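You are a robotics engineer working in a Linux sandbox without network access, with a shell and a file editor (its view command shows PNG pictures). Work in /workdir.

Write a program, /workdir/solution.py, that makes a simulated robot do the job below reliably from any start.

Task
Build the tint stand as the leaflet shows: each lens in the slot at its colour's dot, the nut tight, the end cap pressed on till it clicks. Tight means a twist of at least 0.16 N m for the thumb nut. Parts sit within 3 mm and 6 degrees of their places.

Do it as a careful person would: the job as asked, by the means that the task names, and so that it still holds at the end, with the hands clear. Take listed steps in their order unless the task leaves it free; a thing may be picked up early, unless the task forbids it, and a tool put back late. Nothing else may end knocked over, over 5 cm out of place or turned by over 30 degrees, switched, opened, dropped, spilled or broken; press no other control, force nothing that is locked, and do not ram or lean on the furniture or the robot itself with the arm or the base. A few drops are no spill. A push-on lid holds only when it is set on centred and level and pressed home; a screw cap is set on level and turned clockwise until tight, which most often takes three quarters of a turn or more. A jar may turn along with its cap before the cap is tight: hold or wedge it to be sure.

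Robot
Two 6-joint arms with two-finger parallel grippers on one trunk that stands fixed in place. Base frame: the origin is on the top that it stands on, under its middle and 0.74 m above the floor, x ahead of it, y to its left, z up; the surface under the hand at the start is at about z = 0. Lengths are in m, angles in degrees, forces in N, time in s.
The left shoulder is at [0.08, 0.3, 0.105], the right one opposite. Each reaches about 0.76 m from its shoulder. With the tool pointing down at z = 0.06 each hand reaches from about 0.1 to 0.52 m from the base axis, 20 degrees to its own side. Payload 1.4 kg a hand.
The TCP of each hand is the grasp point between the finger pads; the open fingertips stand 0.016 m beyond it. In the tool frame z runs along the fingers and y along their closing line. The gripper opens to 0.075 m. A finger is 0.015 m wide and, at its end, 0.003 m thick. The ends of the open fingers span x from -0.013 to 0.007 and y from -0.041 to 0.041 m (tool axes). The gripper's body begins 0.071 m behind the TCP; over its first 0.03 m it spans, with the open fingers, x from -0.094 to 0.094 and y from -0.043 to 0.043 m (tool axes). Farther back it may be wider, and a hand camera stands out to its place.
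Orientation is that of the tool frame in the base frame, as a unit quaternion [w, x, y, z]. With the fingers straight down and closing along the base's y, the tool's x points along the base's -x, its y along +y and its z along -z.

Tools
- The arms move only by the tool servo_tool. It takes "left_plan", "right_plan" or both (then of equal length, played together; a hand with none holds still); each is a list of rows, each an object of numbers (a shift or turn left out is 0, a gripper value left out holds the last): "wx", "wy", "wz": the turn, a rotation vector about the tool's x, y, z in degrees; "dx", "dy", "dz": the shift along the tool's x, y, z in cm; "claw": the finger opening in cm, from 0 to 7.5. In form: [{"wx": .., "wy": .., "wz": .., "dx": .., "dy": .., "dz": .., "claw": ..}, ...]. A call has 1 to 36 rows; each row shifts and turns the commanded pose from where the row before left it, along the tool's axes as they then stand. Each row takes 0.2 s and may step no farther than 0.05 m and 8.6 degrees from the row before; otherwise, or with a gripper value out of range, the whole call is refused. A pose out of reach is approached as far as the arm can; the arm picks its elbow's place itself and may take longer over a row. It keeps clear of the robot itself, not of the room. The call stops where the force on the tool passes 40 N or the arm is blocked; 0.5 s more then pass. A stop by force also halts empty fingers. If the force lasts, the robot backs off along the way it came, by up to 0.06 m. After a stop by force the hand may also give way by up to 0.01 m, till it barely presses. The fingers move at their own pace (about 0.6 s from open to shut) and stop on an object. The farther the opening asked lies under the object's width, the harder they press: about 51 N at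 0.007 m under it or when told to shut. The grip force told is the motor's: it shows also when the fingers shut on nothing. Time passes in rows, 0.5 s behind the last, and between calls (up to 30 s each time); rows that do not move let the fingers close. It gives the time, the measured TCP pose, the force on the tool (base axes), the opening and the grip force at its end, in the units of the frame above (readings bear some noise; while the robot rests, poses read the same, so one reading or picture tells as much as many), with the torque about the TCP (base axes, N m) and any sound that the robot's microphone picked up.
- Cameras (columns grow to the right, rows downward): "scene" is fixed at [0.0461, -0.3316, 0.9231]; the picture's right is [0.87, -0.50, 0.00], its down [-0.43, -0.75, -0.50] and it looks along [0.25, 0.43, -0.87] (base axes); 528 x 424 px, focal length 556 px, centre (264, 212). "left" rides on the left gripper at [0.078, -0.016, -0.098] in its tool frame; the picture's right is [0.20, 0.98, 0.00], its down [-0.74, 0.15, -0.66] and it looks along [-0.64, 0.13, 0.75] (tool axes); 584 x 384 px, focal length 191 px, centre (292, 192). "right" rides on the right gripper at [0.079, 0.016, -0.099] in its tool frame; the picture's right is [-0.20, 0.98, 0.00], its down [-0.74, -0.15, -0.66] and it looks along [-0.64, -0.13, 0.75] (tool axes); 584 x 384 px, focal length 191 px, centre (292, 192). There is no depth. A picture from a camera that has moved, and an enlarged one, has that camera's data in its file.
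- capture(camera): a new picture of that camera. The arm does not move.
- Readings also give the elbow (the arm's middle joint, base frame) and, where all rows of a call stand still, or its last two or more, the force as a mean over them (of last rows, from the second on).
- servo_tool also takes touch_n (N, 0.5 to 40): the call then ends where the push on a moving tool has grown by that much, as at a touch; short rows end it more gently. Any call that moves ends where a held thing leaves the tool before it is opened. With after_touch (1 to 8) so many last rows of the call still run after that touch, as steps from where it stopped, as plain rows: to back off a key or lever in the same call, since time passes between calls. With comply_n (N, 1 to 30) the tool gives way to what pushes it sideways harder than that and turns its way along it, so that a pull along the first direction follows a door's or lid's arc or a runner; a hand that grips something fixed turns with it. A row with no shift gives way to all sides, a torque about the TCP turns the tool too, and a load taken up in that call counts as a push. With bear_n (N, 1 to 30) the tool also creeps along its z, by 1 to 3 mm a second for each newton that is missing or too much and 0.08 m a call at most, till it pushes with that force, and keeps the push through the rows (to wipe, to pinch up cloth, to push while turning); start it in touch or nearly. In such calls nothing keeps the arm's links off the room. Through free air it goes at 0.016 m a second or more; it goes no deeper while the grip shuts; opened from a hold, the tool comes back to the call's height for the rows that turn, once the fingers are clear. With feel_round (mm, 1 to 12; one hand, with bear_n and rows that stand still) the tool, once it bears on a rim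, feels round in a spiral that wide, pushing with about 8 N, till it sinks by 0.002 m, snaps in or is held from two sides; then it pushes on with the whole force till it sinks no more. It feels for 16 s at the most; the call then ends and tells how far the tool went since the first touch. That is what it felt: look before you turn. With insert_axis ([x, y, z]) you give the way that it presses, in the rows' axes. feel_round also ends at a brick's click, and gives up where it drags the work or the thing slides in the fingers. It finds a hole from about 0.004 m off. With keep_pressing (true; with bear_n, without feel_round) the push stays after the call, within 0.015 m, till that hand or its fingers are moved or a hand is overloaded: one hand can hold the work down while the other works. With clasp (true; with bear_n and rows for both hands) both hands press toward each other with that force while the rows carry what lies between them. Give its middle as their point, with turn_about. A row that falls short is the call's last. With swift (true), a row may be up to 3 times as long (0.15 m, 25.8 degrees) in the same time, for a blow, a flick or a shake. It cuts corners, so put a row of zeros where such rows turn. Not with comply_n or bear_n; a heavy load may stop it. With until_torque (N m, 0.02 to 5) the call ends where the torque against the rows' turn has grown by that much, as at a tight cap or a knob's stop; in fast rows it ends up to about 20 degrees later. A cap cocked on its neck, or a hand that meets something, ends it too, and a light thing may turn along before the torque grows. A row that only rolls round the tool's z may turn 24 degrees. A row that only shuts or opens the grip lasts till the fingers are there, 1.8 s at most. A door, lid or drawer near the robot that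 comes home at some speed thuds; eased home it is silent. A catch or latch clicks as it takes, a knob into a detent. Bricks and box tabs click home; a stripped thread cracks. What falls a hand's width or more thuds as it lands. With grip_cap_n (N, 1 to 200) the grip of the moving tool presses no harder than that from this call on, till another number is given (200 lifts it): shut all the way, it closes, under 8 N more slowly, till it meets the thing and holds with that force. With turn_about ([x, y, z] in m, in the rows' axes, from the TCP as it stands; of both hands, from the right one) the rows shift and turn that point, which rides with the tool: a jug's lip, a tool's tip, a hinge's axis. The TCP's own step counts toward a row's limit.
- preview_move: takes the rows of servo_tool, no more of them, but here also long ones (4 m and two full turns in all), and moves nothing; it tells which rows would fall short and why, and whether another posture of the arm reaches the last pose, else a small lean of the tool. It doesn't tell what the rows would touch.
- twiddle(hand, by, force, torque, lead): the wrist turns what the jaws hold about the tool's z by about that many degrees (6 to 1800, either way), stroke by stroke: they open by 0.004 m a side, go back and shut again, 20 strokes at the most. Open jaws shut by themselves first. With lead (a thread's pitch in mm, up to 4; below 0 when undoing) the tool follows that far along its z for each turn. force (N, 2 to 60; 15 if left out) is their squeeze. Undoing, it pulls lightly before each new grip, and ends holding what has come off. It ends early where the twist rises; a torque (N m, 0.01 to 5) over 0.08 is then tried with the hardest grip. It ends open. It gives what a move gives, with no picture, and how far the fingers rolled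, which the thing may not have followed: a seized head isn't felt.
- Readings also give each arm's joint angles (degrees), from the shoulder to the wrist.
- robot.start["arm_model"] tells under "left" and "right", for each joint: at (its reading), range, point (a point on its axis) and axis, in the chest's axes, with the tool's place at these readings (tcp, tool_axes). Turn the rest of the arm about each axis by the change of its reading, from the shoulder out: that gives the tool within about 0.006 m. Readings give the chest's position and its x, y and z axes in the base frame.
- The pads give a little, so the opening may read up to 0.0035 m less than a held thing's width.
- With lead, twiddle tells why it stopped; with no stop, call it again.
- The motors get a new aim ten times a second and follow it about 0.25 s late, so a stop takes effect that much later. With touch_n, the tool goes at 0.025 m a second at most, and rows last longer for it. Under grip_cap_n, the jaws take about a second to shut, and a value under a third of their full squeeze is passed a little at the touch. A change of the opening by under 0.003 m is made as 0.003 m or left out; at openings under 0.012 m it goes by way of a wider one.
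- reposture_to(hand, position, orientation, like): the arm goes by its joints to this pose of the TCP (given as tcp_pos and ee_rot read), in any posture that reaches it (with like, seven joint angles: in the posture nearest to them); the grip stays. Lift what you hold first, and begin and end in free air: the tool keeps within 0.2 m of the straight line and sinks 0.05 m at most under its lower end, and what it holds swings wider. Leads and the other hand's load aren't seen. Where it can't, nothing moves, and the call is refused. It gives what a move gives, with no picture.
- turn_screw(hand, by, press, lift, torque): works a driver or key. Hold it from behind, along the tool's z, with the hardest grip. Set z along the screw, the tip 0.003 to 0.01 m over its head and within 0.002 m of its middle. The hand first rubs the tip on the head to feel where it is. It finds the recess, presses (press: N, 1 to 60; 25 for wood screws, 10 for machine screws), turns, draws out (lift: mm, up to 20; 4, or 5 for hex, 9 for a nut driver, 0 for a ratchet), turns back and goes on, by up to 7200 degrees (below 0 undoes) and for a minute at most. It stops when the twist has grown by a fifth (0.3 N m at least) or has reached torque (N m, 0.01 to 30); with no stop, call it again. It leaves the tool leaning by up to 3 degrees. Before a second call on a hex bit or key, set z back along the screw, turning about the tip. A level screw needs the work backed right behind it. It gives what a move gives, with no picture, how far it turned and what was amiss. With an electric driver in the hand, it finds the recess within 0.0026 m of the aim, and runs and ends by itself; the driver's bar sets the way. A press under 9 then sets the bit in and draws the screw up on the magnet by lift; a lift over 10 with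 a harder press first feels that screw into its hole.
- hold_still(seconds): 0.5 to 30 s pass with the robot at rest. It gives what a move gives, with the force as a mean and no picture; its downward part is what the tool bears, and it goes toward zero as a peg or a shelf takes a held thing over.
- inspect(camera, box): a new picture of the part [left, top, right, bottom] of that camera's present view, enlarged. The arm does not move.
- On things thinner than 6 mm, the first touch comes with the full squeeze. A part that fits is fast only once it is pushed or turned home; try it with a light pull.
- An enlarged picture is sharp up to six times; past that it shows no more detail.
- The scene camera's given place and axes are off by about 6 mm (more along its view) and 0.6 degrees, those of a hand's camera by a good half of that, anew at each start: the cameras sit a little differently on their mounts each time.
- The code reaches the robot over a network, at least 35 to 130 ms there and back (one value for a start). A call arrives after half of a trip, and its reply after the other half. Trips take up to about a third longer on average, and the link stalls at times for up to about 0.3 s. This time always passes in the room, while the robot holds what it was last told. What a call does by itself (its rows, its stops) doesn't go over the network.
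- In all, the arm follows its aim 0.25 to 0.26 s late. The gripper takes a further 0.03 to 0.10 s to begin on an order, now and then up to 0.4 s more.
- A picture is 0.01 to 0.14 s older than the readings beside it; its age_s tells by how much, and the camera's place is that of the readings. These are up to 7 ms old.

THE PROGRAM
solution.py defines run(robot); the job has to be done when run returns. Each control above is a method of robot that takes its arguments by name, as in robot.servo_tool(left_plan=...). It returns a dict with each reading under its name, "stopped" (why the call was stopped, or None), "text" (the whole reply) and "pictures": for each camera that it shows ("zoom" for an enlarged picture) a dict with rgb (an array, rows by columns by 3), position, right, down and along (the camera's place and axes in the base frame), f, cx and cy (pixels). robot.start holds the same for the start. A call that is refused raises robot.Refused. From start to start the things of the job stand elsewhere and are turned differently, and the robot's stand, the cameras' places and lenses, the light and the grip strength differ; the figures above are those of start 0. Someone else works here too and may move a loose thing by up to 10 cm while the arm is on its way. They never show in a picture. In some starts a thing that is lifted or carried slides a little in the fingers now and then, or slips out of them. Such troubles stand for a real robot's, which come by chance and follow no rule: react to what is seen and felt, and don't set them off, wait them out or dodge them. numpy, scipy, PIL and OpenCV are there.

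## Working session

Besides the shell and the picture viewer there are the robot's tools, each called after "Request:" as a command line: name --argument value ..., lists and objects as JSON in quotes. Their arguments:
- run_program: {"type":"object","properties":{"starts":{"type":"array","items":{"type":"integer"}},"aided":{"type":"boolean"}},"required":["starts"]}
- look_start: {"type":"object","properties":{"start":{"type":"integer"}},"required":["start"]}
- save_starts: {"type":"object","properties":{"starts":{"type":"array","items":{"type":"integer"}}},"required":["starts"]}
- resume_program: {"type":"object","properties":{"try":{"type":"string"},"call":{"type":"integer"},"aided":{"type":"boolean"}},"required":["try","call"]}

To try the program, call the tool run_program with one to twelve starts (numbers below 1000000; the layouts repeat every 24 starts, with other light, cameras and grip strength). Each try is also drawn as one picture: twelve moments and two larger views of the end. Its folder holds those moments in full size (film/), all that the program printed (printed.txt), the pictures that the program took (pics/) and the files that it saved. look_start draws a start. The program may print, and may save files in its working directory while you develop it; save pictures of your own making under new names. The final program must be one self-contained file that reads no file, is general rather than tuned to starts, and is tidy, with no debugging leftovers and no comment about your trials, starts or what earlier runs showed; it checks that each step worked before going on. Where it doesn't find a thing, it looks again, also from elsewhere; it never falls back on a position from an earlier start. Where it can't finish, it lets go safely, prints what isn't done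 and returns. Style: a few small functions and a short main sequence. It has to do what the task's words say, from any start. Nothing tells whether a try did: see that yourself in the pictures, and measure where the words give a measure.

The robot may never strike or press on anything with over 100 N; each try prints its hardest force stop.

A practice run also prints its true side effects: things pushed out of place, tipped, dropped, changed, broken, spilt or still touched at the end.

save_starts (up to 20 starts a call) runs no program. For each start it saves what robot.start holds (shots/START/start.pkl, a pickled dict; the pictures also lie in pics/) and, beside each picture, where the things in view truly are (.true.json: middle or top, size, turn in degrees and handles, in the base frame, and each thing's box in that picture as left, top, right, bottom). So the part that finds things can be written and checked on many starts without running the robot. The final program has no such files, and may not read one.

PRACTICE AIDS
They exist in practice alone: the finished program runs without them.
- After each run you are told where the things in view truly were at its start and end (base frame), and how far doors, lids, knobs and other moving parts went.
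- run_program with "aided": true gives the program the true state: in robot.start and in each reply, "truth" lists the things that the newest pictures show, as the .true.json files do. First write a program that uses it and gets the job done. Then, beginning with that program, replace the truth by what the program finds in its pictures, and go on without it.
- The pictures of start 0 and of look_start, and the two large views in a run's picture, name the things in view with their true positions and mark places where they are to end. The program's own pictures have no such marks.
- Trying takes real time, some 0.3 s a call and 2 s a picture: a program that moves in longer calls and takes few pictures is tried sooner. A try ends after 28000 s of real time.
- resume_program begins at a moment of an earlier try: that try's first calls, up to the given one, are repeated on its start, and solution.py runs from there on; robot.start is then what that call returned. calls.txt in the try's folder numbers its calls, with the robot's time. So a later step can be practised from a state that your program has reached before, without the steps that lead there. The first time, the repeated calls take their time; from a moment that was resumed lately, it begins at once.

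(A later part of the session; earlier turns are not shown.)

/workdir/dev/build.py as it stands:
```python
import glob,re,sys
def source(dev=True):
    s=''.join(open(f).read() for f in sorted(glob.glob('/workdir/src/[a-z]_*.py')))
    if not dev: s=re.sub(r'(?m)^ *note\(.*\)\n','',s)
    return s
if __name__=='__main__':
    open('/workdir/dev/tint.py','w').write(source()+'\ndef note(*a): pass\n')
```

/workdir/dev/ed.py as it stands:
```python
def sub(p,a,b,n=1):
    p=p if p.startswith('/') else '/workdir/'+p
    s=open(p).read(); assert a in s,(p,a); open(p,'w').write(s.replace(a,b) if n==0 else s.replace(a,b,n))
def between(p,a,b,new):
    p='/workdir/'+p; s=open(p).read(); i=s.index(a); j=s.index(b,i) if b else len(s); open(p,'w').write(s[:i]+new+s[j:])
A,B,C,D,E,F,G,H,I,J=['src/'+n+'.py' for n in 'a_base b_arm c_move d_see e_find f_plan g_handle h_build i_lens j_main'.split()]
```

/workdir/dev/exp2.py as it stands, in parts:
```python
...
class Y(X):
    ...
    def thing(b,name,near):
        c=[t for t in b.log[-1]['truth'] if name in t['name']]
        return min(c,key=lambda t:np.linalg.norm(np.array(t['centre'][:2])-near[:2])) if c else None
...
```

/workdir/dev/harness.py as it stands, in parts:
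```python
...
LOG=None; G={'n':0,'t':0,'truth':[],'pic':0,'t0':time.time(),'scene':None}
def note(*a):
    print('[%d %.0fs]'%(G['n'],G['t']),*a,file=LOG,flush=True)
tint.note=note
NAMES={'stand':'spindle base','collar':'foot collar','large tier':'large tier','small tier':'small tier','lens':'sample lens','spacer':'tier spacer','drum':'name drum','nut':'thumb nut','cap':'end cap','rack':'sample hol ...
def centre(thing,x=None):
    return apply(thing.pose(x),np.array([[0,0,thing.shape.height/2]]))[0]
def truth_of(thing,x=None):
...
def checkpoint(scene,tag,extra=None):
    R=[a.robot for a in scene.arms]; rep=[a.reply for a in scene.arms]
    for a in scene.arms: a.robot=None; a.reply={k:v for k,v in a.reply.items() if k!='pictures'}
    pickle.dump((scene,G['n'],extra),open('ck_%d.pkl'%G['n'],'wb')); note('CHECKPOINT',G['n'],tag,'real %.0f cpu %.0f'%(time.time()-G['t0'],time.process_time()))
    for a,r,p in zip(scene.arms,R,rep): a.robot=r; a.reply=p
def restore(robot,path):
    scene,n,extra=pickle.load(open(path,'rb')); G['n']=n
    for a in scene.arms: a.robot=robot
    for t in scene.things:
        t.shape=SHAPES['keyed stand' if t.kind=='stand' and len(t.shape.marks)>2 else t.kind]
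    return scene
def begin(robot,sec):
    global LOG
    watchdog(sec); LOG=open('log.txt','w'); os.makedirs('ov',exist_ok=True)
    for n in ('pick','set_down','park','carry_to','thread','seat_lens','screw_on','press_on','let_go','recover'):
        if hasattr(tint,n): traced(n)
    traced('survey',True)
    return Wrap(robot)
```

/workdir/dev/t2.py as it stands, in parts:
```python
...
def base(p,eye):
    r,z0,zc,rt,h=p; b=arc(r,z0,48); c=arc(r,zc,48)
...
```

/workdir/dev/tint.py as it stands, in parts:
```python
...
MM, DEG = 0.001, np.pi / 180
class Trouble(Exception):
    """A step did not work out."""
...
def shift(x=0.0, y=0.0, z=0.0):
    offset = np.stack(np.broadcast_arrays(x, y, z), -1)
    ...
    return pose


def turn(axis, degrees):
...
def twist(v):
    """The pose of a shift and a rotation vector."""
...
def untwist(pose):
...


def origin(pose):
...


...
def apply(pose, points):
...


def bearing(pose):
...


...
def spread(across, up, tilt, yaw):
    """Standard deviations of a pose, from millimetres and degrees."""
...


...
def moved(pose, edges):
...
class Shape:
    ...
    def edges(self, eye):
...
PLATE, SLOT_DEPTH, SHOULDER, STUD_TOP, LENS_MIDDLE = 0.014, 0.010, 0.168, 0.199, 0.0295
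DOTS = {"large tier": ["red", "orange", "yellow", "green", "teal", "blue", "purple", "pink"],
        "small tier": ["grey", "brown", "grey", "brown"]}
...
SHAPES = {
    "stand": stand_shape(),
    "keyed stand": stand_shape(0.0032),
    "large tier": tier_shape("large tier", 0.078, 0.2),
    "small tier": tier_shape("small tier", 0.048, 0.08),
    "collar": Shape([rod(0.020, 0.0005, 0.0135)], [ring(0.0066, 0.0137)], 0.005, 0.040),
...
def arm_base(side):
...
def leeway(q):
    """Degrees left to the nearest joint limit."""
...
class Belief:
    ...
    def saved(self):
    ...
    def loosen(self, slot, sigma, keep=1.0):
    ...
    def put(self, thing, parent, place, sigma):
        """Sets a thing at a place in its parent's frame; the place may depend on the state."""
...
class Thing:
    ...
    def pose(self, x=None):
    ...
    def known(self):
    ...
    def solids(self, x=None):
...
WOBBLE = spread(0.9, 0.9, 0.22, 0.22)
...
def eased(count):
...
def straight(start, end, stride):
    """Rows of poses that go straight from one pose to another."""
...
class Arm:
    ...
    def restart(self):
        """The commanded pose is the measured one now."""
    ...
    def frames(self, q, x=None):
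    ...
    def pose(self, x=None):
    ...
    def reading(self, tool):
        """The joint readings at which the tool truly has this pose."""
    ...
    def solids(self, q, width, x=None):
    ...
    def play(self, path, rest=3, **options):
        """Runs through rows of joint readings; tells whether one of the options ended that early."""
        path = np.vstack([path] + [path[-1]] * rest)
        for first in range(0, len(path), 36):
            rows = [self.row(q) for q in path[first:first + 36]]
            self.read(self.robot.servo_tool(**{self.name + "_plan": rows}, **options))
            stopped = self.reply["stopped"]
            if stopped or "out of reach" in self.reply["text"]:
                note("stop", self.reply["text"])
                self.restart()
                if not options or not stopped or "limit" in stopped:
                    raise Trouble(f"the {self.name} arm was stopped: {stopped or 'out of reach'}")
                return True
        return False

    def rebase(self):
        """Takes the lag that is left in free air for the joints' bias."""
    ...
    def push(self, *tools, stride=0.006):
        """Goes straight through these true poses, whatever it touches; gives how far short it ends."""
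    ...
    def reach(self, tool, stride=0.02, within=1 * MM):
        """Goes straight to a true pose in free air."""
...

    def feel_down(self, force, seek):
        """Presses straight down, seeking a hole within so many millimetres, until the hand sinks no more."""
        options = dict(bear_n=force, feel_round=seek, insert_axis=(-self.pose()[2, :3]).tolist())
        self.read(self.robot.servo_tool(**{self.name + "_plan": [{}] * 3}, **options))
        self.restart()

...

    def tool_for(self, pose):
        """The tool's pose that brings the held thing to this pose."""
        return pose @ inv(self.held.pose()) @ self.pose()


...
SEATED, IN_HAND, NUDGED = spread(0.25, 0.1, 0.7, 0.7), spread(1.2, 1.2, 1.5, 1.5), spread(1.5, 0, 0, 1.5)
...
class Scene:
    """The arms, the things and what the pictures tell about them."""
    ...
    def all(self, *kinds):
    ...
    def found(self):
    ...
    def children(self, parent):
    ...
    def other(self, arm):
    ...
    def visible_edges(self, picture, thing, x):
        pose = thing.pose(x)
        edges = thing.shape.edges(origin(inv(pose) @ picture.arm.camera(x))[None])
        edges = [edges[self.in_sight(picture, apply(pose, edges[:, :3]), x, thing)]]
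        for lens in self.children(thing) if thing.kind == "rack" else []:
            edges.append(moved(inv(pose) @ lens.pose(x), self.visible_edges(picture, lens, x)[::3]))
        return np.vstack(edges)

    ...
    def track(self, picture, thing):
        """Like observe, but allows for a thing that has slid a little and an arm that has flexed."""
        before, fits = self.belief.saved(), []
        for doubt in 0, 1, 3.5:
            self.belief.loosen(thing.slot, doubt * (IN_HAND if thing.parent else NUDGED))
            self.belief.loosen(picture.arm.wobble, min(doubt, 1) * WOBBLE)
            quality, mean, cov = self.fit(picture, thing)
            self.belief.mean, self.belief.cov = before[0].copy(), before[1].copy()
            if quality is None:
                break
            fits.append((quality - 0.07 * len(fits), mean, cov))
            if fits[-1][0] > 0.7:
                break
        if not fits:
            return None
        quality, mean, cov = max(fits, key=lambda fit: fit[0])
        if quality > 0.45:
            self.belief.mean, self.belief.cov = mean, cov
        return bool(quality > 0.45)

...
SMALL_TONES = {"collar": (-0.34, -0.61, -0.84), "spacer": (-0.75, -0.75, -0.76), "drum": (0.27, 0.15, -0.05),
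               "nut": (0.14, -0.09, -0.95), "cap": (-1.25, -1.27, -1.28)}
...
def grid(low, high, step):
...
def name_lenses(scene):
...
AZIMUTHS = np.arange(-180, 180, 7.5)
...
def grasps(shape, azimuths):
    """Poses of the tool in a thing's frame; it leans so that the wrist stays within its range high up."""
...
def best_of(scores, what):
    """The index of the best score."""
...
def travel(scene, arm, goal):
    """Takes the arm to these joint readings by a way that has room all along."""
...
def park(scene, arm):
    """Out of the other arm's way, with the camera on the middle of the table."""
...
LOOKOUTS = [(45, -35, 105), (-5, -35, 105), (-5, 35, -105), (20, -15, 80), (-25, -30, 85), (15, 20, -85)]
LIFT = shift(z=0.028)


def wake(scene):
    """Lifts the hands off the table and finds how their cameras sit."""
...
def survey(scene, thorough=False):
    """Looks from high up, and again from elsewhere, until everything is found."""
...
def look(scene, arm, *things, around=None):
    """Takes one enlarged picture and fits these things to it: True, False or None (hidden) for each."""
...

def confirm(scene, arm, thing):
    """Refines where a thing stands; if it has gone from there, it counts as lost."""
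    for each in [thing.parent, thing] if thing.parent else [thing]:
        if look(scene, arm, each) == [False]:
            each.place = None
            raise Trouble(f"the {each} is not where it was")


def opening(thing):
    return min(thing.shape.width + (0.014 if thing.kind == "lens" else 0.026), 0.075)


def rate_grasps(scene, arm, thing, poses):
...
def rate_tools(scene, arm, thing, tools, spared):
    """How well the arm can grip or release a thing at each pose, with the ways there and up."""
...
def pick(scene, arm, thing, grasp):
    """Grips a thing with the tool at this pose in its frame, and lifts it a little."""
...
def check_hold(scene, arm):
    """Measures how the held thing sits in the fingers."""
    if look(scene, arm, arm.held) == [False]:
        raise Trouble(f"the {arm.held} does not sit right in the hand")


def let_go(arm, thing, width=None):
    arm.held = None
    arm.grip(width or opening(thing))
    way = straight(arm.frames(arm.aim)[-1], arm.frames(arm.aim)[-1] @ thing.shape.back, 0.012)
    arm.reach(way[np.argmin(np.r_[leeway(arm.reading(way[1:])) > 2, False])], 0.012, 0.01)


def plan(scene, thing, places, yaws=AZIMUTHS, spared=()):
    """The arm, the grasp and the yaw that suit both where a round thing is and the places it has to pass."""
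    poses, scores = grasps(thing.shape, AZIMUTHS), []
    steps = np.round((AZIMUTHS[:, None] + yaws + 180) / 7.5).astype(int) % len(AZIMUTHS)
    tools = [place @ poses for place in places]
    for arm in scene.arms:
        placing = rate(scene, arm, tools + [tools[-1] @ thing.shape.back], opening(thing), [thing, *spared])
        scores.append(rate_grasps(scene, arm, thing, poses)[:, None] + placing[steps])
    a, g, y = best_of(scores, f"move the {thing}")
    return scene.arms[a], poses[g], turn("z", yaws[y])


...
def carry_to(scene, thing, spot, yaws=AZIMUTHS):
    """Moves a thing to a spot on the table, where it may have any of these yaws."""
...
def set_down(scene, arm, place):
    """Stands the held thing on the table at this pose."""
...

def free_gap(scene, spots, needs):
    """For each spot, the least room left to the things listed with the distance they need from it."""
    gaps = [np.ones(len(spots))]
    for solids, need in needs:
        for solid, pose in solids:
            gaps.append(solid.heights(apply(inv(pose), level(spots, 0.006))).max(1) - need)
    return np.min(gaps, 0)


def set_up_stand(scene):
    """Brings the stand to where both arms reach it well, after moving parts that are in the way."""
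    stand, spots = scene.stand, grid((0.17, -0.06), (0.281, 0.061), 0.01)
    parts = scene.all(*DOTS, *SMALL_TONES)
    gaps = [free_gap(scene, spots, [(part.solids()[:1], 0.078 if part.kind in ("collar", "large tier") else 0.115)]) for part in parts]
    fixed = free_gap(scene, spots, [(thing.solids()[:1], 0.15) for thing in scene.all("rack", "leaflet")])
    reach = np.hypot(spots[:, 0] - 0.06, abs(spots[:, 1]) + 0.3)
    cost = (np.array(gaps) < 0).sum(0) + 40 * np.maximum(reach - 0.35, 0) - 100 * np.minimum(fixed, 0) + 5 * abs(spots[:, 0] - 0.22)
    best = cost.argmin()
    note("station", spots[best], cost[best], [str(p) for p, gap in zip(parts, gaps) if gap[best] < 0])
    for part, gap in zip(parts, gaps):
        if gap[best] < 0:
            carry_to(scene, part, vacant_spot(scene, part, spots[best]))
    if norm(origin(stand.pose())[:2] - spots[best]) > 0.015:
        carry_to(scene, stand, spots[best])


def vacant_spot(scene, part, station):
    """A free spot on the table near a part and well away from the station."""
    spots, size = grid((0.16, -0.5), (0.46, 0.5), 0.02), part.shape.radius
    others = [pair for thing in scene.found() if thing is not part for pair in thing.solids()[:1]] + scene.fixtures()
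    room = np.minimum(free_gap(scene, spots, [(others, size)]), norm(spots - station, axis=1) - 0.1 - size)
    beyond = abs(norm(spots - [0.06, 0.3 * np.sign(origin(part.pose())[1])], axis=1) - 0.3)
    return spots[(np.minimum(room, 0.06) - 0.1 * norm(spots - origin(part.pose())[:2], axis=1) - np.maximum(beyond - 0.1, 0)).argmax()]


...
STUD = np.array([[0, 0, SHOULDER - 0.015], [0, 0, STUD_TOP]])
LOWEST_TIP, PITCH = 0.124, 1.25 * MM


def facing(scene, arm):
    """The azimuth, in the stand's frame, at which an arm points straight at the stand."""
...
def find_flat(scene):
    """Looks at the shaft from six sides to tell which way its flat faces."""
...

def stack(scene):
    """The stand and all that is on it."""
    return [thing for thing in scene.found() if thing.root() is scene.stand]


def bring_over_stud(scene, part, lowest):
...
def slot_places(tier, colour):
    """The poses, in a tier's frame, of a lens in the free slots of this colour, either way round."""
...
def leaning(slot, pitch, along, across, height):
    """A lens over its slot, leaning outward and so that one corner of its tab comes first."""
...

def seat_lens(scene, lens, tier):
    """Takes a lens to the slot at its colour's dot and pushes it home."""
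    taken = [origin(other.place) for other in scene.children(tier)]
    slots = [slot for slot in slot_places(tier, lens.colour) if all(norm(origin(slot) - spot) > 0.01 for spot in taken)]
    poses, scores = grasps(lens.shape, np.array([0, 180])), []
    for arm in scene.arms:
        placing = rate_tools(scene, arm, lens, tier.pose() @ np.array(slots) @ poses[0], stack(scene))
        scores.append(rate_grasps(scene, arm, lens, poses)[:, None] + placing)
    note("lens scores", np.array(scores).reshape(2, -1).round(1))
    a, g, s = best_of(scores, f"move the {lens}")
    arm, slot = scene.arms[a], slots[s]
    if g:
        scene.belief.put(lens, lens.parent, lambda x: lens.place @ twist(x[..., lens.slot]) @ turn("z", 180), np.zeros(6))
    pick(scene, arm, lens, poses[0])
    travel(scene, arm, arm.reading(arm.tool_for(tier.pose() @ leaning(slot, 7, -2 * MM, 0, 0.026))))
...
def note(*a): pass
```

View /workdir/v.png

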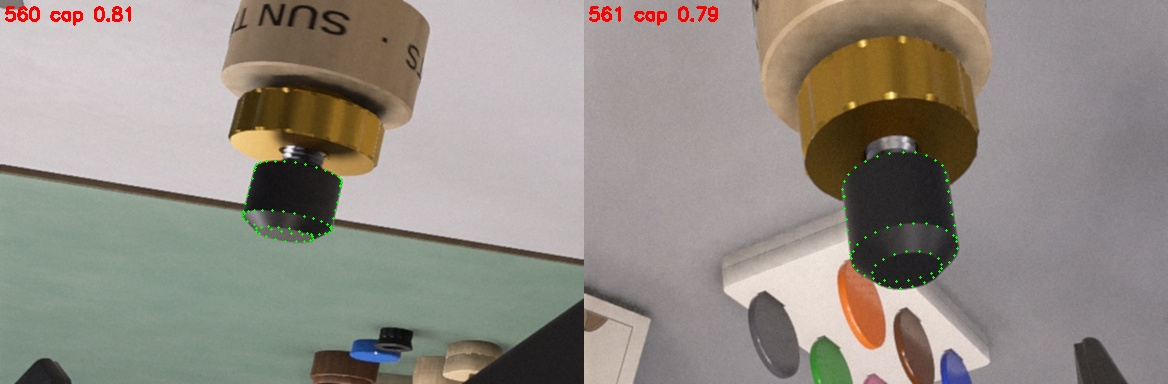

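View /workdir/runs/048_start11/film.png

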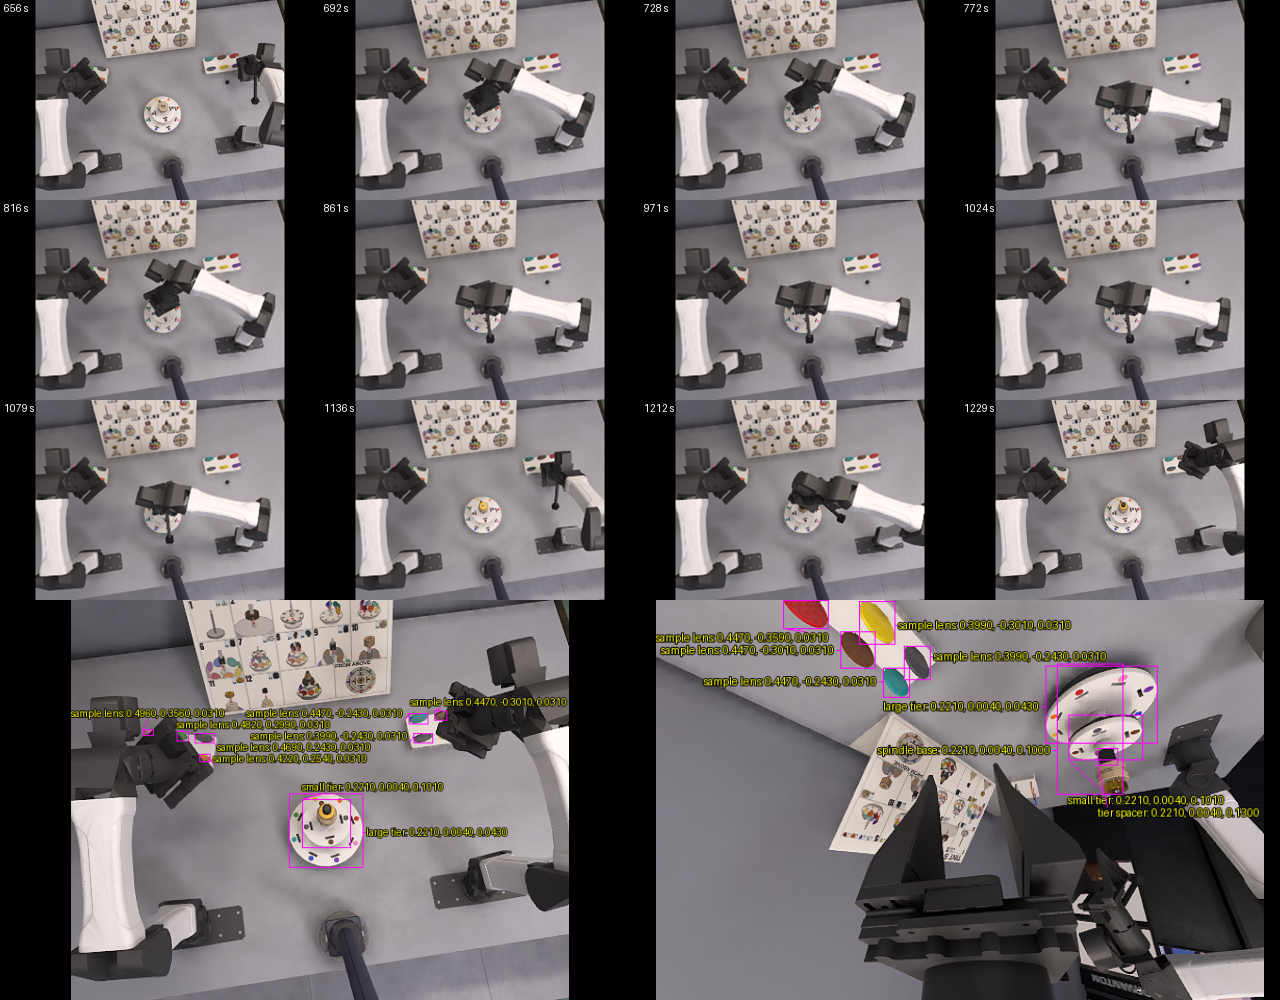

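```bash
cd /workdir; cp -r src /tmp/src_bak1; python3 - <<'EOF'
import sys; sys.path.insert(0,'dev')
from ed import *
sub(D,'''        for lens in self.children(thing) if thing.kind == "rack" else []:
            edges.append(moved(inv(pose) @ lens.pose(x), self.visible_edges(picture, lens, x)[::3]))
''','''        for child in self.children(thing) if thing.kind in ("rack", "stand") else []:
            if child.kind not in DOTS:
                own = self.visible_edges(picture, child, x)[::3 if child.kind == "lens" else 1]
                edges.append(moved(inv(pose) @ child.pose(x), own))
''')
sub(D,'''        before, fits = self.belief.saved(), []
        for doubt in 0, 1, 3.5:
            self.belief.loosen(thing.slot, doubt * (IN_HAND if thing.parent else NUDGED))
''','''        before, fits = self.belief.saved(), []
        loose = self.stand if thing.parent is self.stand else thing
        for doubt in 0, 1, 3.5:
            self.belief.loosen(loose.slot, doubt * (IN_HAND if loose.parent else NUDGED))
''')
sub(C,'''    def tool_for(self''','''    def empty(self):
        return not self.held or self.width < max(self.held.shape.width - 0.005, 0.0016)

    def tool_for(self''')
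between(G,'def confirm(','def opening','''def look_twice(scene, *things, around=None):
    """Looks with both cameras; tells for each thing whether one of them found it in place."""
    return [any(results) for results in zip(*[look(scene, arm, *things, around=around) for arm in scene.arms])]


def confirm(scene, arm, thing):
    """Refines where a thing stands; a loose one that has gone from there counts as lost."""
    root = thing.root()
    if look(scene, arm, root) == [False]:
        if root.shape is not SHAPES["keyed stand"]:
            root.place = None
        raise Trouble(f"the {root} is not where it was")
    if thing is not root:
        look(scene, arm, thing)


''')
sub(G,'''    if look(scene, arm, arm.held) == [False]:''','''    if arm.empty() or look(scene, arm, arm.held) == [False]:''')
sub(G,'''        scores.append(rate_grasps(scene, arm, thing, poses)[:, None] + placing[steps])
''','''        scores.append(rate_grasps(scene, arm, thing, poses)[:, None] + placing[steps])
        if thing.shape is SHAPES["keyed stand"]:
            scores[-1][abs(np.sin(AZIMUTHS * DEG)) > 0.4] = -np.inf
''')
between(G,'def set_up_stand','def vacant_spot','')
between(H,'def stack(',None,'''def clear_station(scene):
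    """A spot for the stand that both arms reach well; parts that are in the way are moved off."""
    spots, parts = grid((0.225, -0.03), (0.251, 0.031), 0.005), scene.all(*DOTS, *SMALL_TONES)
    gaps = [free_gap(scene, spots, [(part.solids()[:1], 0.078 if part.kind in ("collar", "large tier") else 0.115)]) for part in parts]
    fixed = free_gap(scene, spots, [(thing.solids()[:1], 0.13) for thing in scene.all("rack", "leaflet")])
    best = ((np.array(gaps) < 0).sum(0) - 100 * np.minimum(fixed, 0) + 40 * norm(spots - STATION, axis=1)).argmin()
    note("station", spots[best], fixed[best], [str(p) for p, gap in zip(parts, gaps) if gap[best] < 0])
    for part, gap in zip(parts, gaps):
        if gap[best] < 0:
            carry_to(scene, part, vacant_spot(scene, part, spots[best]))
    return spots[best]


def set_up_stand(scene, stand):
    """Puts the stand between the arms, squarely turned, so that they reach every slot."""
    station = clear_station(scene)
    for _ in range(4):
        keyed = stand.shape is SHAPES["keyed stand"]
        if keyed or norm(origin(stand.pose())[:2] - station) > 0.03:
            carry_to(scene, stand, station, np.arange(-180, 180, 90) if keyed else AZIMUTHS)
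        find_flat(scene)
        note("stand at", origin(stand.pose()), bearing(stand.pose()))
        if norm(origin(stand.pose())[:2] - station) < 0.008 and abs((bearing(stand.pose()) + 45) % 90 - 45) < 5:
            return
    raise Trouble("the stand does not stay squarely")


def spindle(scene):
    """The stand and the parts threaded on it."""
    return [scene.stand, *scene.children(scene.stand)]


def height_of(scene, part):
    return origin(inv(scene.stand.pose()) @ part.pose())[2]


def seat_of(scene, part):
    """The height at which a part rests on those threaded before it."""
    return PLATE + sum(round(other.shape.height, 3) for other in scene.children(scene.stand) if other is not part)


def bring_over_stud(scene, part, lowest):
    """Fetches a part to above the stud; gives the arm and the part's turn in the stand's frame."""
    places = [scene.stand.pose() @ shift(z=z) for z in (STUD_TOP + 0.012, lowest)]
    yaws = np.zeros(1) if part.kind in DOTS else AZIMUTHS
    try:
        arm, grasp, turned = plan(scene, part, places, yaws, spindle(scene))
    except Trouble:
        carry_to(scene, part, vacant_spot(scene, part, STATION), bearing(part.pose()) + np.r_[-120:-70:15, 75:125:15])
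        arm, grasp, turned = plan(scene, part, places, yaws, spindle(scene))
    pick(scene, arm, part, grasp)
    travel(scene, arm, arm.reading(arm.tool_for(places[0] @ turned)))
    return arm, turned


def line_up(scene, arm, base, place, marks):
    """Brings the held part to a place in the frame of a base, looking with both cameras at it and at marks of the base."""
    part = arm.held
    scene.belief.loosen(part.slot, IN_HAND / 2)
    for _ in range(4):
        around = np.r_[apply(base.pose(), marks), apply(part.pose(), part.shape.corners)]
        seen = [look(scene, eye, base, part, around=around) for eye in (arm, scene.other(arm))]
        if not all(any(results) for results in zip(*seen)):
            check_hold(scene, arm)
            confirm(scene, scene.other(arm), base)
        off = norm(origin(base.pose() @ place) - origin(part.pose()))
        note("line up", (untwist(inv(base.pose() @ place) @ part.pose()) * np.repeat([1000, 1 / DEG], 3)).round(1))
        arm.reach(arm.tool_for(base.pose() @ place), 0.008, 0.8 * MM)
        if off < 0.004:
            return


def goes_down(scene, arm, place, depth):
    """Lowers the held part from a place in the stand's frame; goes back up if that is blocked."""
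    start = scene.stand.pose() @ place
    short = arm.push(arm.tool_for(start), arm.tool_for(shift(z=-depth) @ start), stride=0.004)
    note("down", origin(place), short * 1000, arm.reply[arm.name + "_wrist_force"])
    if short[2] < -1.6 * MM:
        arm.push(arm.tool_for(start))
    return short[2] >= -1.6 * MM


def leave_on_spindle(scene, arm, place, doubt):
    """Lets go of the held part and checks that it has come to this place in the stand's frame."""
    part = arm.held
    scene.belief.put(part, scene.stand, place, doubt)
    scene.belief.loosen(scene.stand.slot, spread(0.7, 0, 0, 1))
    let_go(arm, part)
    seen = look_twice(scene, part)
    park(scene, arm)
    if not any(seen + look_twice(scene, part)):
        raise Trouble(f"the {part} is not seen on its seat")


def thread(scene, part):
    """Slides a part onto the spindle, as far as the hand can go with it, and lets it run down to its seat."""
    stand, seat = scene.stand, seat_of(scene, part)
    lens_tops = [height_of(scene, lens) + lens.shape.height + 0.009 for lens in scene.all("lens") if lens.root() is stand]
    lowest = max(max([LOWEST_TIP, *lens_tops]) - part.shape.grip, seat + 0.002)
    arm, turned = bring_over_stud(scene, part, lowest)
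    aside = 1.3 * MM if part.kind in DOTS else 0
    for attempt in range(7):
        place = shift(*[aside, 0] + scene.random.normal(0, 0.3 * MM * attempt, 2), STUD_TOP + 0.005) @ turned
        line_up(scene, arm, stand, place, STUD)
        if goes_down(scene, arm, place, 0.014):
            break
    else:
        raise Trouble(f"the {part} does not go over the stud")
    arm.reach(arm.tool_for(stand.pose() @ shift(aside, 0, SHOULDER + 0.005) @ turned), 0.006, 0.002)
    for yaw in 0, 0, 5, -5, 2, -2, 9, -9, 14, -14:
        turned_on = turn("z", yaw) @ turned
        if goes_down(scene, arm, shift(*scene.random.normal(0, 0.1 * MM * abs(yaw), 2), SHOULDER + 0.004) @ turned_on, 0.012):
            break
    else:
        raise Trouble(f"the {part} does not go over the shaft")
    short = arm.push(arm.tool_for(stand.pose() @ shift(z=lowest) @ turned_on), stride=0.006)
    note("slid", short * 1000, arm.reply[arm.name + "_wrist_force"])
    leave_on_spindle(scene, arm, shift(z=seat) @ turned_on, spread(0.3, 0.3, 0.3, 3))


# ---------------------------------------------------------------- nut and cap

def press_onto_stud(scene, part, height, force):
    """Feels a close-fitting part onto the stud, down to about this height."""
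    arm, turned = bring_over_stud(scene, part, height)
    stand, hover = scene.stand, shift(z=STUD_TOP + 0.004) @ turned
    for _ in range(5):
        line_up(scene, arm, stand, hover, STUD)
        arm.push(arm.tool_for(stand.pose() @ shift(z=-0.003) @ hover), stride=0.004)
        heard = arm.feel_down(force, 4)
        scene.belief.loosen(arm.wobble, 2 * WOBBLE)
        look_twice(scene, stand, part, around=apply(stand.pose(), STUD))
        off = origin(inv(stand.pose()) @ part.pose()) - [0, 0, height]
        note("FELT", off * 1000, heard, arm.reply["stopped"])
        if norm(off[:2]) < 0.005 and off[2] < 0.004:
            return arm, heard
        arm.push(arm.tool_for(shift(z=STUD_TOP + 0.004 - height - off[2]) @ part.pose()))
    raise Trouble(f"the {part} does not go onto the stud")


def grip_nut(scene, arm, nut, step):
    """Swings the open fingers back round the nut and grips it; gives the rows of a clockwise stroke."""
    azimuths = facing(scene, arm) + np.arange(54, -55, -step)
    sinking = height_of(scene, nut) + PITCH * (azimuths - azimuths[0]) / 360
    tools = scene.stand.pose() @ shift(z=sinking) @ grasps(nut.shape, azimuths)
    behind = -bearing(arm.pose() @ inv(tools[0]))
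    back = azimuths[0] - behind * (1 - eased(abs(behind) / 7)[:, 0])
    arm.play(arm.reading(scene.stand.pose() @ shift(z=sinking[0]) @ grasps(nut.shape, back)))
    arm.rebase()
    arm.grip(0)
    if abs(arm.width - nut.shape.width + MM) > 0.003:
        raise Trouble("missed the nut")
    return arm.reading(tools[1:])


def stroke(scene, arm, nut, carefully):
    """Turns the nut by one stroke; tells whether it resisted or, when done carefully, whether it is tight."""
    rows, start, twists = grip_nut(scene, arm, nut, 3 if carefully else 6), arm.pose(), [0]
    if carefully:
        for row in rows:
            arm.play(row[None])
            twists.append(arm.reply[arm.name + "_ft_torque"][2])
            if min(twists[-2:]) > FIRM_TWIST:
                break
        firm = np.minimum(twists[1:], twists[:-1]).max() > LEAST_TWIST
    else:
        firm = arm.play(rows, rest=1, until_torque=0.15)
    turned = -bearing(arm.pose() @ inv(start))
    note("stroke", firm, turned, arm.width, arm.reply[arm.name + "_ft_torque"], arm.reply[arm.name + "_wrist_force"], twists)
    arm.grip(0.04)
    scene.belief.put(nut, scene.stand, shift(z=height_of(scene, nut) - PITCH * turned / 360), spread(0.2, 0.7, 0.5, 0))
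    scene.belief.loosen(scene.stand.slot, spread(0.4, 0, 0, 0.5))
    return firm


def screw_on(scene, nut):
    """Starts the nut on its thread and turns it down until it is tight on the drum."""
    if nut.parent is not scene.stand:
        arm, _ = press_onto_stud(scene, nut, THREAD_START, 6)
        leave_on_spindle(scene, arm, shift(z=THREAD_START), spread(0.3, 2, 1, 0))
    arm = min(scene.arms, key=lambda arm: norm(origin(arm_base(arm.side)) - origin(nut.pose())))
    tool = scene.stand.pose() @ shift(z=height_of(scene, nut)) @ grasps(nut.shape, facing(scene, arm))
    arm.grip(0.04)
    travel(scene, arm, arm.reading(tool @ nut.shape.back))
    look_twice(scene, scene.stand, nut, around=apply(scene.stand.pose(), STUD))
    arm.reach(scene.stand.pose() @ shift(z=height_of(scene, nut)) @ grasps(nut.shape, facing(scene, arm)))
    for count in range(45):
        tight = stroke(scene, arm, nut, False) and stroke(scene, arm, nut, True)
        if tight or count % 3 == 0:
            look_twice(scene, nut)
            note("H", height_of(scene, nut))
        if tight:
            break
    let_go(arm, nut, 0.04)
    park(scene, arm)
    if not tight or height_of(scene, nut) > seat_of(scene, nut) + 0.0025:
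        raise Trouble("the nut does not come down tight")


def press_on(scene, cap):
    """Presses the cap onto the stud until it clicks."""
    arm, heard = press_onto_stud(scene, cap, CAP_SEAT, 28)
    for _ in range(3):
        before = origin(arm.pose())
        heard = arm.feel_down(30, 1) or heard
        note("again", heard, (origin(arm.pose()) - before) * 1000, arm.reply["text"][-250:])
        if heard:
            break
    leave_on_spindle(scene, arm, shift(z=CAP_SEAT), spread(0.3, 1.5, 1, 0))
    note("cap at", height_of(scene, cap))
    if not heard:
        raise Trouble("the cap did not click")
''')
sub(H,'''LOWEST_TIP, PITCH = 0.124, 1.25 * MM
''','''STATION, LOWEST_TIP = np.array([0.24, 0]), 0.124
THREAD_START, PITCH, CAP_SEAT = 0.178, 1.25 * MM, 0.189
FIRM_TWIST, LEAST_TWIST = 0.34, 0.28  # as read, which is with up to 0.12 N m of the wrist's friction
''')
sub(C,'''until the hand sinks no more."""''','''until the hand sinks no more.

        Tells whether something clicked."""''')
sub(C,'''**options))
        self.restart()

    def grip''','''**options))
        self.restart()
        heard = self.reply["text"].partition("heard:")[2].split("\\n")[0]
        return "snap" in heard or "click" in heard

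    def grip''')
between(I,'def seat_lens',None,'''def free_slots(scene, lens, tier):
    taken = [origin(other.place) for other in scene.children(tier) if other is not lens]
    return np.array([slot for slot in slot_places(tier, lens.colour) if all(norm(origin(slot) - spot) > 0.01 for spot in taken)])


def fetch_lens(scene, lens, tier, slots):
    """Picks a lens with the arm, and from the side, that suit one of its slots too."""
    poses, scores = grasps(lens.shape, np.array([0, 180])), []
    for arm in scene.arms:
        placing = rate_tools(scene, arm, lens, tier.pose() @ slots @ poses[0], scene.things)
        scores.append(rate_grasps(scene, arm, lens, poses) + placing.max())
    note("lens scores", np.round(scores, 1).tolist())
    a, other_way = best_of(scores, f"move the {lens}")
    if other_way:
        scene.belief.put(lens, lens.parent, lambda x: lens.place @ twist(x[..., lens.slot]) @ turn("z", 180), np.zeros(6))
    pick(scene, scene.arms[a], lens, poses[0])


def slips_in(scene, arm, tier, slot, across):
    """Dips one corner of the tab into the slot, rights the lens and pushes it home; lifts it again if it stayed out."""
    lens = arm.held
    scene.belief.loosen(tier.slot, spread(0.2, 0.1, 0.2, 1.5))
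    line_up(scene, arm, tier, leaning(slot, 7, -2 * MM, across, SLOT_DEPTH + 0.005), apply(slot, lens.shape.corners))
    steps = [(7, -2 * MM, across, 8 * MM), (6, 2 * MM, across, 7 * MM), (2, 1.5 * MM, 0, 4 * MM), (0, 0, 0, 0)]
    short = arm.push(*[arm.tool_for(tier.pose() @ leaning(slot, *step)) for step in steps], stride=0.002)
    scene.belief.loosen(tier.slot, spread(0.2, 0.3, 0.5, 1.5))
    scene.belief.loosen(arm.wobble, 2 * WOBBLE)
    seen = look_twice(scene, tier, lens, around=apply(lens.pose(), lens.shape.corners))
    off = origin(inv(tier.pose() @ slot) @ lens.pose())
    note("PECK", short * 1000, untwist(inv(tier.pose() @ slot) @ lens.pose()) * np.repeat([1000, 1 / DEG], 3), seen, arm.reply[arm.name + "_wrist_force"])
    if off[2] > 2.5 * MM:
        arm.push(arm.tool_for(tier.pose() @ leaning(slot, 7, -2 * MM, 0, SLOT_DEPTH + 0.008)))
    scene.belief.loosen(arm.wobble, 2 * WOBBLE)
    return off[2] <= 2.5 * MM


def seat_lens(scene, lens):
    """Takes a lens to the slot at its colour's dot."""
    tier = next(tier for tier in scene.all(*DOTS) if lens.colour in DOTS[tier.kind])
    slots = free_slots(scene, lens, tier)
    if lens.parent not in scene.arms:
        fetch_lens(scene, lens, tier, slots)
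    arm = lens.parent
    slot = slots[best_of(rate_tools(scene, arm, lens, arm.tool_for(tier.pose() @ slots), scene.things), f"seat the {lens}")]
    travel(scene, arm, arm.reading(arm.tool_for(tier.pose() @ leaning(slot, 7, -2 * MM, 0, 0.026))))
    if not any(slips_in(scene, arm, tier, slot, scene.random.normal(0, min(0.1 * k, 0.6) * MM)) for k in range(8)):
        raise Trouble(f"the {lens} does not go into its slot")
    scene.belief.put(lens, tier, slot, SEATED)
    let_go(arm, lens, 0.0135)
    seen = look_twice(scene, tier, lens, around=apply(lens.pose(), lens.shape.corners))[1]
    park(scene, arm)
    off = untwist(inv(tier.pose() @ slot) @ lens.pose())
    note("SEATED", seen, off * np.repeat([1000, 1 / DEG], 3))
    if not (seen or look_twice(scene, lens)[0]) or norm(off[:3]) > 2.5 * MM or norm(off[3:]) > 5.5 * DEG:
        raise Trouble(f"the {lens} does not sit right")
''')
open('/workdir/'+J,'w').write('''

# ---------------------------------------------------------------- the job

LEAFLET = [(set_up_stand, "stand"), (thread, "collar"), (thread, "large tier"),
           *[(seat_lens, colour) for colour in ("blue", "teal", "green", "yellow", "pink", "purple", "orange", "red")],
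           (thread, "spacer"), (thread, "small tier"),
           *[(seat_lens, colour) for colour in ("brown", "brown", "grey", "grey")],
           (thread, "spacer"), (thread, "drum"), (screw_on, "nut"), (press_on, "cap")]


def withdraw(scene, arm):
    """Takes a hand clear of whatever it was working on."""
    part = arm.held
    if not arm.empty():
        x, y, z = origin(inv(scene.stand.pose()) @ part.pose())
        threaded = part is not scene.stand and np.hypot(x, y) < 0.015
        arm.push(shift(z=max(STUD_TOP + 0.01 - z, 0) if threaded else 0.02 * (z < 0.12)) @ arm.pose())
        return
    if part:
        part.place, arm.held = None, None
    if origin(arm.pose())[2] < 0.22:
        arm.grip(min(arm.width + 0.01, 0.075))
        arm.back_off(shift(z=-0.04))


def recover(scene):
    """Frees the hands, as far as that is safe, and finds again what has been lost."""
    for arm in scene.arms:
        withdraw(scene, arm)
        if arm.held and arm.held.kind != "lens":
            put_aside(scene, arm)
        park(scene, arm)
    if scene.stand.known():
        scene.belief.loosen(scene.stand.slot, NUDGED)
        look_twice(scene, *spindle(scene)[:3], around=apply(scene.stand.pose(), scene.stand.shape.corners))
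    survey(scene)


def get_ready(scene):
    wake(scene)
    survey(scene, thorough=True)
    name_lenses(scene)


def persist(scene, step, *parts):
    """Tries a step, and again after tidying up, a few times."""
    for attempt in range(5):
        try:
            if attempt:
                recover(scene)
            return step(scene, *parts)
        except (Trouble, scene.arms[0].robot.Refused) as trouble:
            note("!! trouble", trouble)
            reason = trouble
    raise Trouble(reason)


def run(robot):
    scene, done = Scene(robot), []
    try:
        persist(scene, get_ready)
        for step, name in LEAFLET:
            part = next(thing for thing in scene.things if name in (thing.kind, thing.colour) and thing not in done)
            persist(scene, step, part)
            done.append(part)
            note("DONE", part, scene, done)
        print("The tint stand is built.")
    except Trouble as trouble:
        print(f"Stopped: {trouble}. Not done: {', '.join(name for _, name in LEAFLET[len(done):])}.")
''')
sub(G,'''    way = straight(arm.frames(arm.aim)[-1], arm.frames(arm.aim)[-1] @ thing.shape.back, 0.012)
    arm.reach(way[np.argmin(np.r_[leeway(arm.reading(way[1:])) > 2, False])], 0.012, 0.01)''','''    arm.back_off(thing.shape.back)''')
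sub(C,'''    def feel_down(''','''    def back_off(self, step):
        """Takes a step in the tool's frame, as far as the joints allow."""
        start = self.frames(self.aim)[-1]
        way = straight(start, start @ step, 0.012)
        self.push(way[np.argmin(np.r_[leeway(self.reading(way[1:])) > 2, False])], stride=0.012)
        self.rebase()

    def feel_down(''')
sub(G,'''def free_gap(''','''def put_aside(scene, arm):
    """Stands the held part on the table wherever the hand can."""
    part = arm.held
    scene.belief.loosen(part.slot, IN_HAND)
    look_twice(scene, part)
    places = shift(*STATION if part is scene.stand else vacant_spot(scene, part, STATION)) @ turn("z", AZIMUTHS)
    set_down(scene, arm, places[best_of(rate_tools(scene, arm, part, arm.tool_for(places), []), f"put the {part} down")])


def free_gap(''')
sub(G,'''LIFT = shift(z=0.028)
''','''LIFT, STATION = shift(z=0.028), np.array([0.24, 0])
''')
sub(H,'STATION, LOWEST_TIP = np.array([0.24, 0]), 0.124','LOWEST_TIP = 0.124')
EOF
python3 dev/build.py; grep -n "stack(" src/*; python3 -c "
import sys; sys.path.insert(0,'dev'); import tint"; python3 -m pyflakes dev/tint.py 2>&1 | head
```

```text
src/a_base.py:23:    offset = np.stack(np.broadcast_arrays(x, y, z), -1)
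src/a_base.py:178:        self.corners = np.vstack([solid.corners for solid in solids])
src/a_base.py:184:        return np.vstack(self.marks + [e for p in prisms for e in p.rims + p.sides(eye)])
src/b_arm.py:36:    return Shape([Solid(np.vstack(marks)[:, :3] - [0.01, 0, 0.002])], marks)
src/b_arm.py:63:    return np.stack([pan, shoulder, elbow, pitch + np.pi - shoulder - elbow, np.arcsin(np.clip(-m[..., 1, 2], -1, 1)),
src/c_move.py:105:        path = np.vstack([path] + [path[-1]] * rest)
src/c_move.py:125:        self.play(self.reading(np.vstack([straight(a, b, stride) for a, b in zip(tools, tools[1:])])))
src/d_see.py:41:        self.grain = np.dstack([(dx * dx - dy * dy).sum(2), 2 * (dx * dy).sum(2)]) / (power + noise)[..., None]
src/d_see.py:132:        return np.vstack(edges)
src/e_find.py:40:        edges, points = np.vstack(shape.marks)[::2], grid((0.42, -0.4), (0.72, 0.5), 0.012)
src/f_plan.py:32:    middles = np.vstack([apply(pose, solid.middle) for solid, pose in room])
src/f_plan.py:44:    q = arm.reading(np.stack(options, 1))
src/f_plan.py:79:        path = np.vstack([arm.aim] + [glide(arm.side, a, b) for a, b in zip(stops, stops[1:])])
src/g_handle.py:41:    around = np.vstack([apply(thing.pose(), thing.shape.corners) for thing in things]) if around is None else around
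python3.13: No module named pyflakes
```

```bash
cd /workdir; python3 - <<'EOF'
import sys; sys.path.insert(0,'dev')
from ed import *
sub(H,'''def height_of(''','''def stack(scene):
    return [thing for thing in scene.found() if thing.root() is scene.stand]


def height_of(''')
sub(I,'poses[0], scene.things)','poses[0], stack(scene))')
sub(I,'@ slots), scene.things)','@ slots), stack(scene))')
sub('dev/harness.py','''def note(*a):
''','''def note(*a):
    if a[0]=='DONE':
        a[2].done=a[3]; checkpoint(a[2],'DONE '+str(a[1]))
        if a[1].kind!='lens': note('   stack',[(t['name'],t['centre'],t['yaw'],t['tilt']) for t in G['truth'] if t['name'] in('spindle base','large tier','small tier')])
        return
''')
sub('dev/harness.py',"'screw_on','press_on','let_go','recover')","'screw_on','press_on','recover','put_aside','find_flat')")
open('/workdir/dev/harness.py','a').write('''
def go_on(robot,path):
    scene=restore(robot,path); done=scene.done
    for step,name in LEAFLET[len(done):]:
        part=next(t for t in scene.things if name in (t.kind,t.colour) and t not in done)
        tint.persist(scene,step,part); done.append(part); note('DONE',part,scene,done)
''')
EOF
python3 dev/build.py
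cat > solution.py <<'EOF'
import sys; sys.path.insert(0,'/workdir/dev')
from harness import *
def run(robot):
    tint.run(begin(robot,4000))
EOF
cp solution.py dev/full.py; sed -n 1,200p dev/mot.py | grep -A8 'def watchdog'
```

```text
def watchdog(sec):
    import threading,os,signal,sys
    def boom(*a): raise TimeoutError('watchdog')
    try: signal.signal(signal.SIGALRM,boom); signal.alarm(int(sec))
    except ValueError: print('no alarm')
    t=threading.Timer(sec+30,lambda:(sys.stdout.flush(),os._exit(3))); t.daemon=True; t.start()
def view(C):
    return dict(position=C[:3,3],right=C[:3,0],down=C[:3,1],along=C[:3,2],f=190.8,cx=292,cy=192,rgb=np.zeros((384,584)))
```

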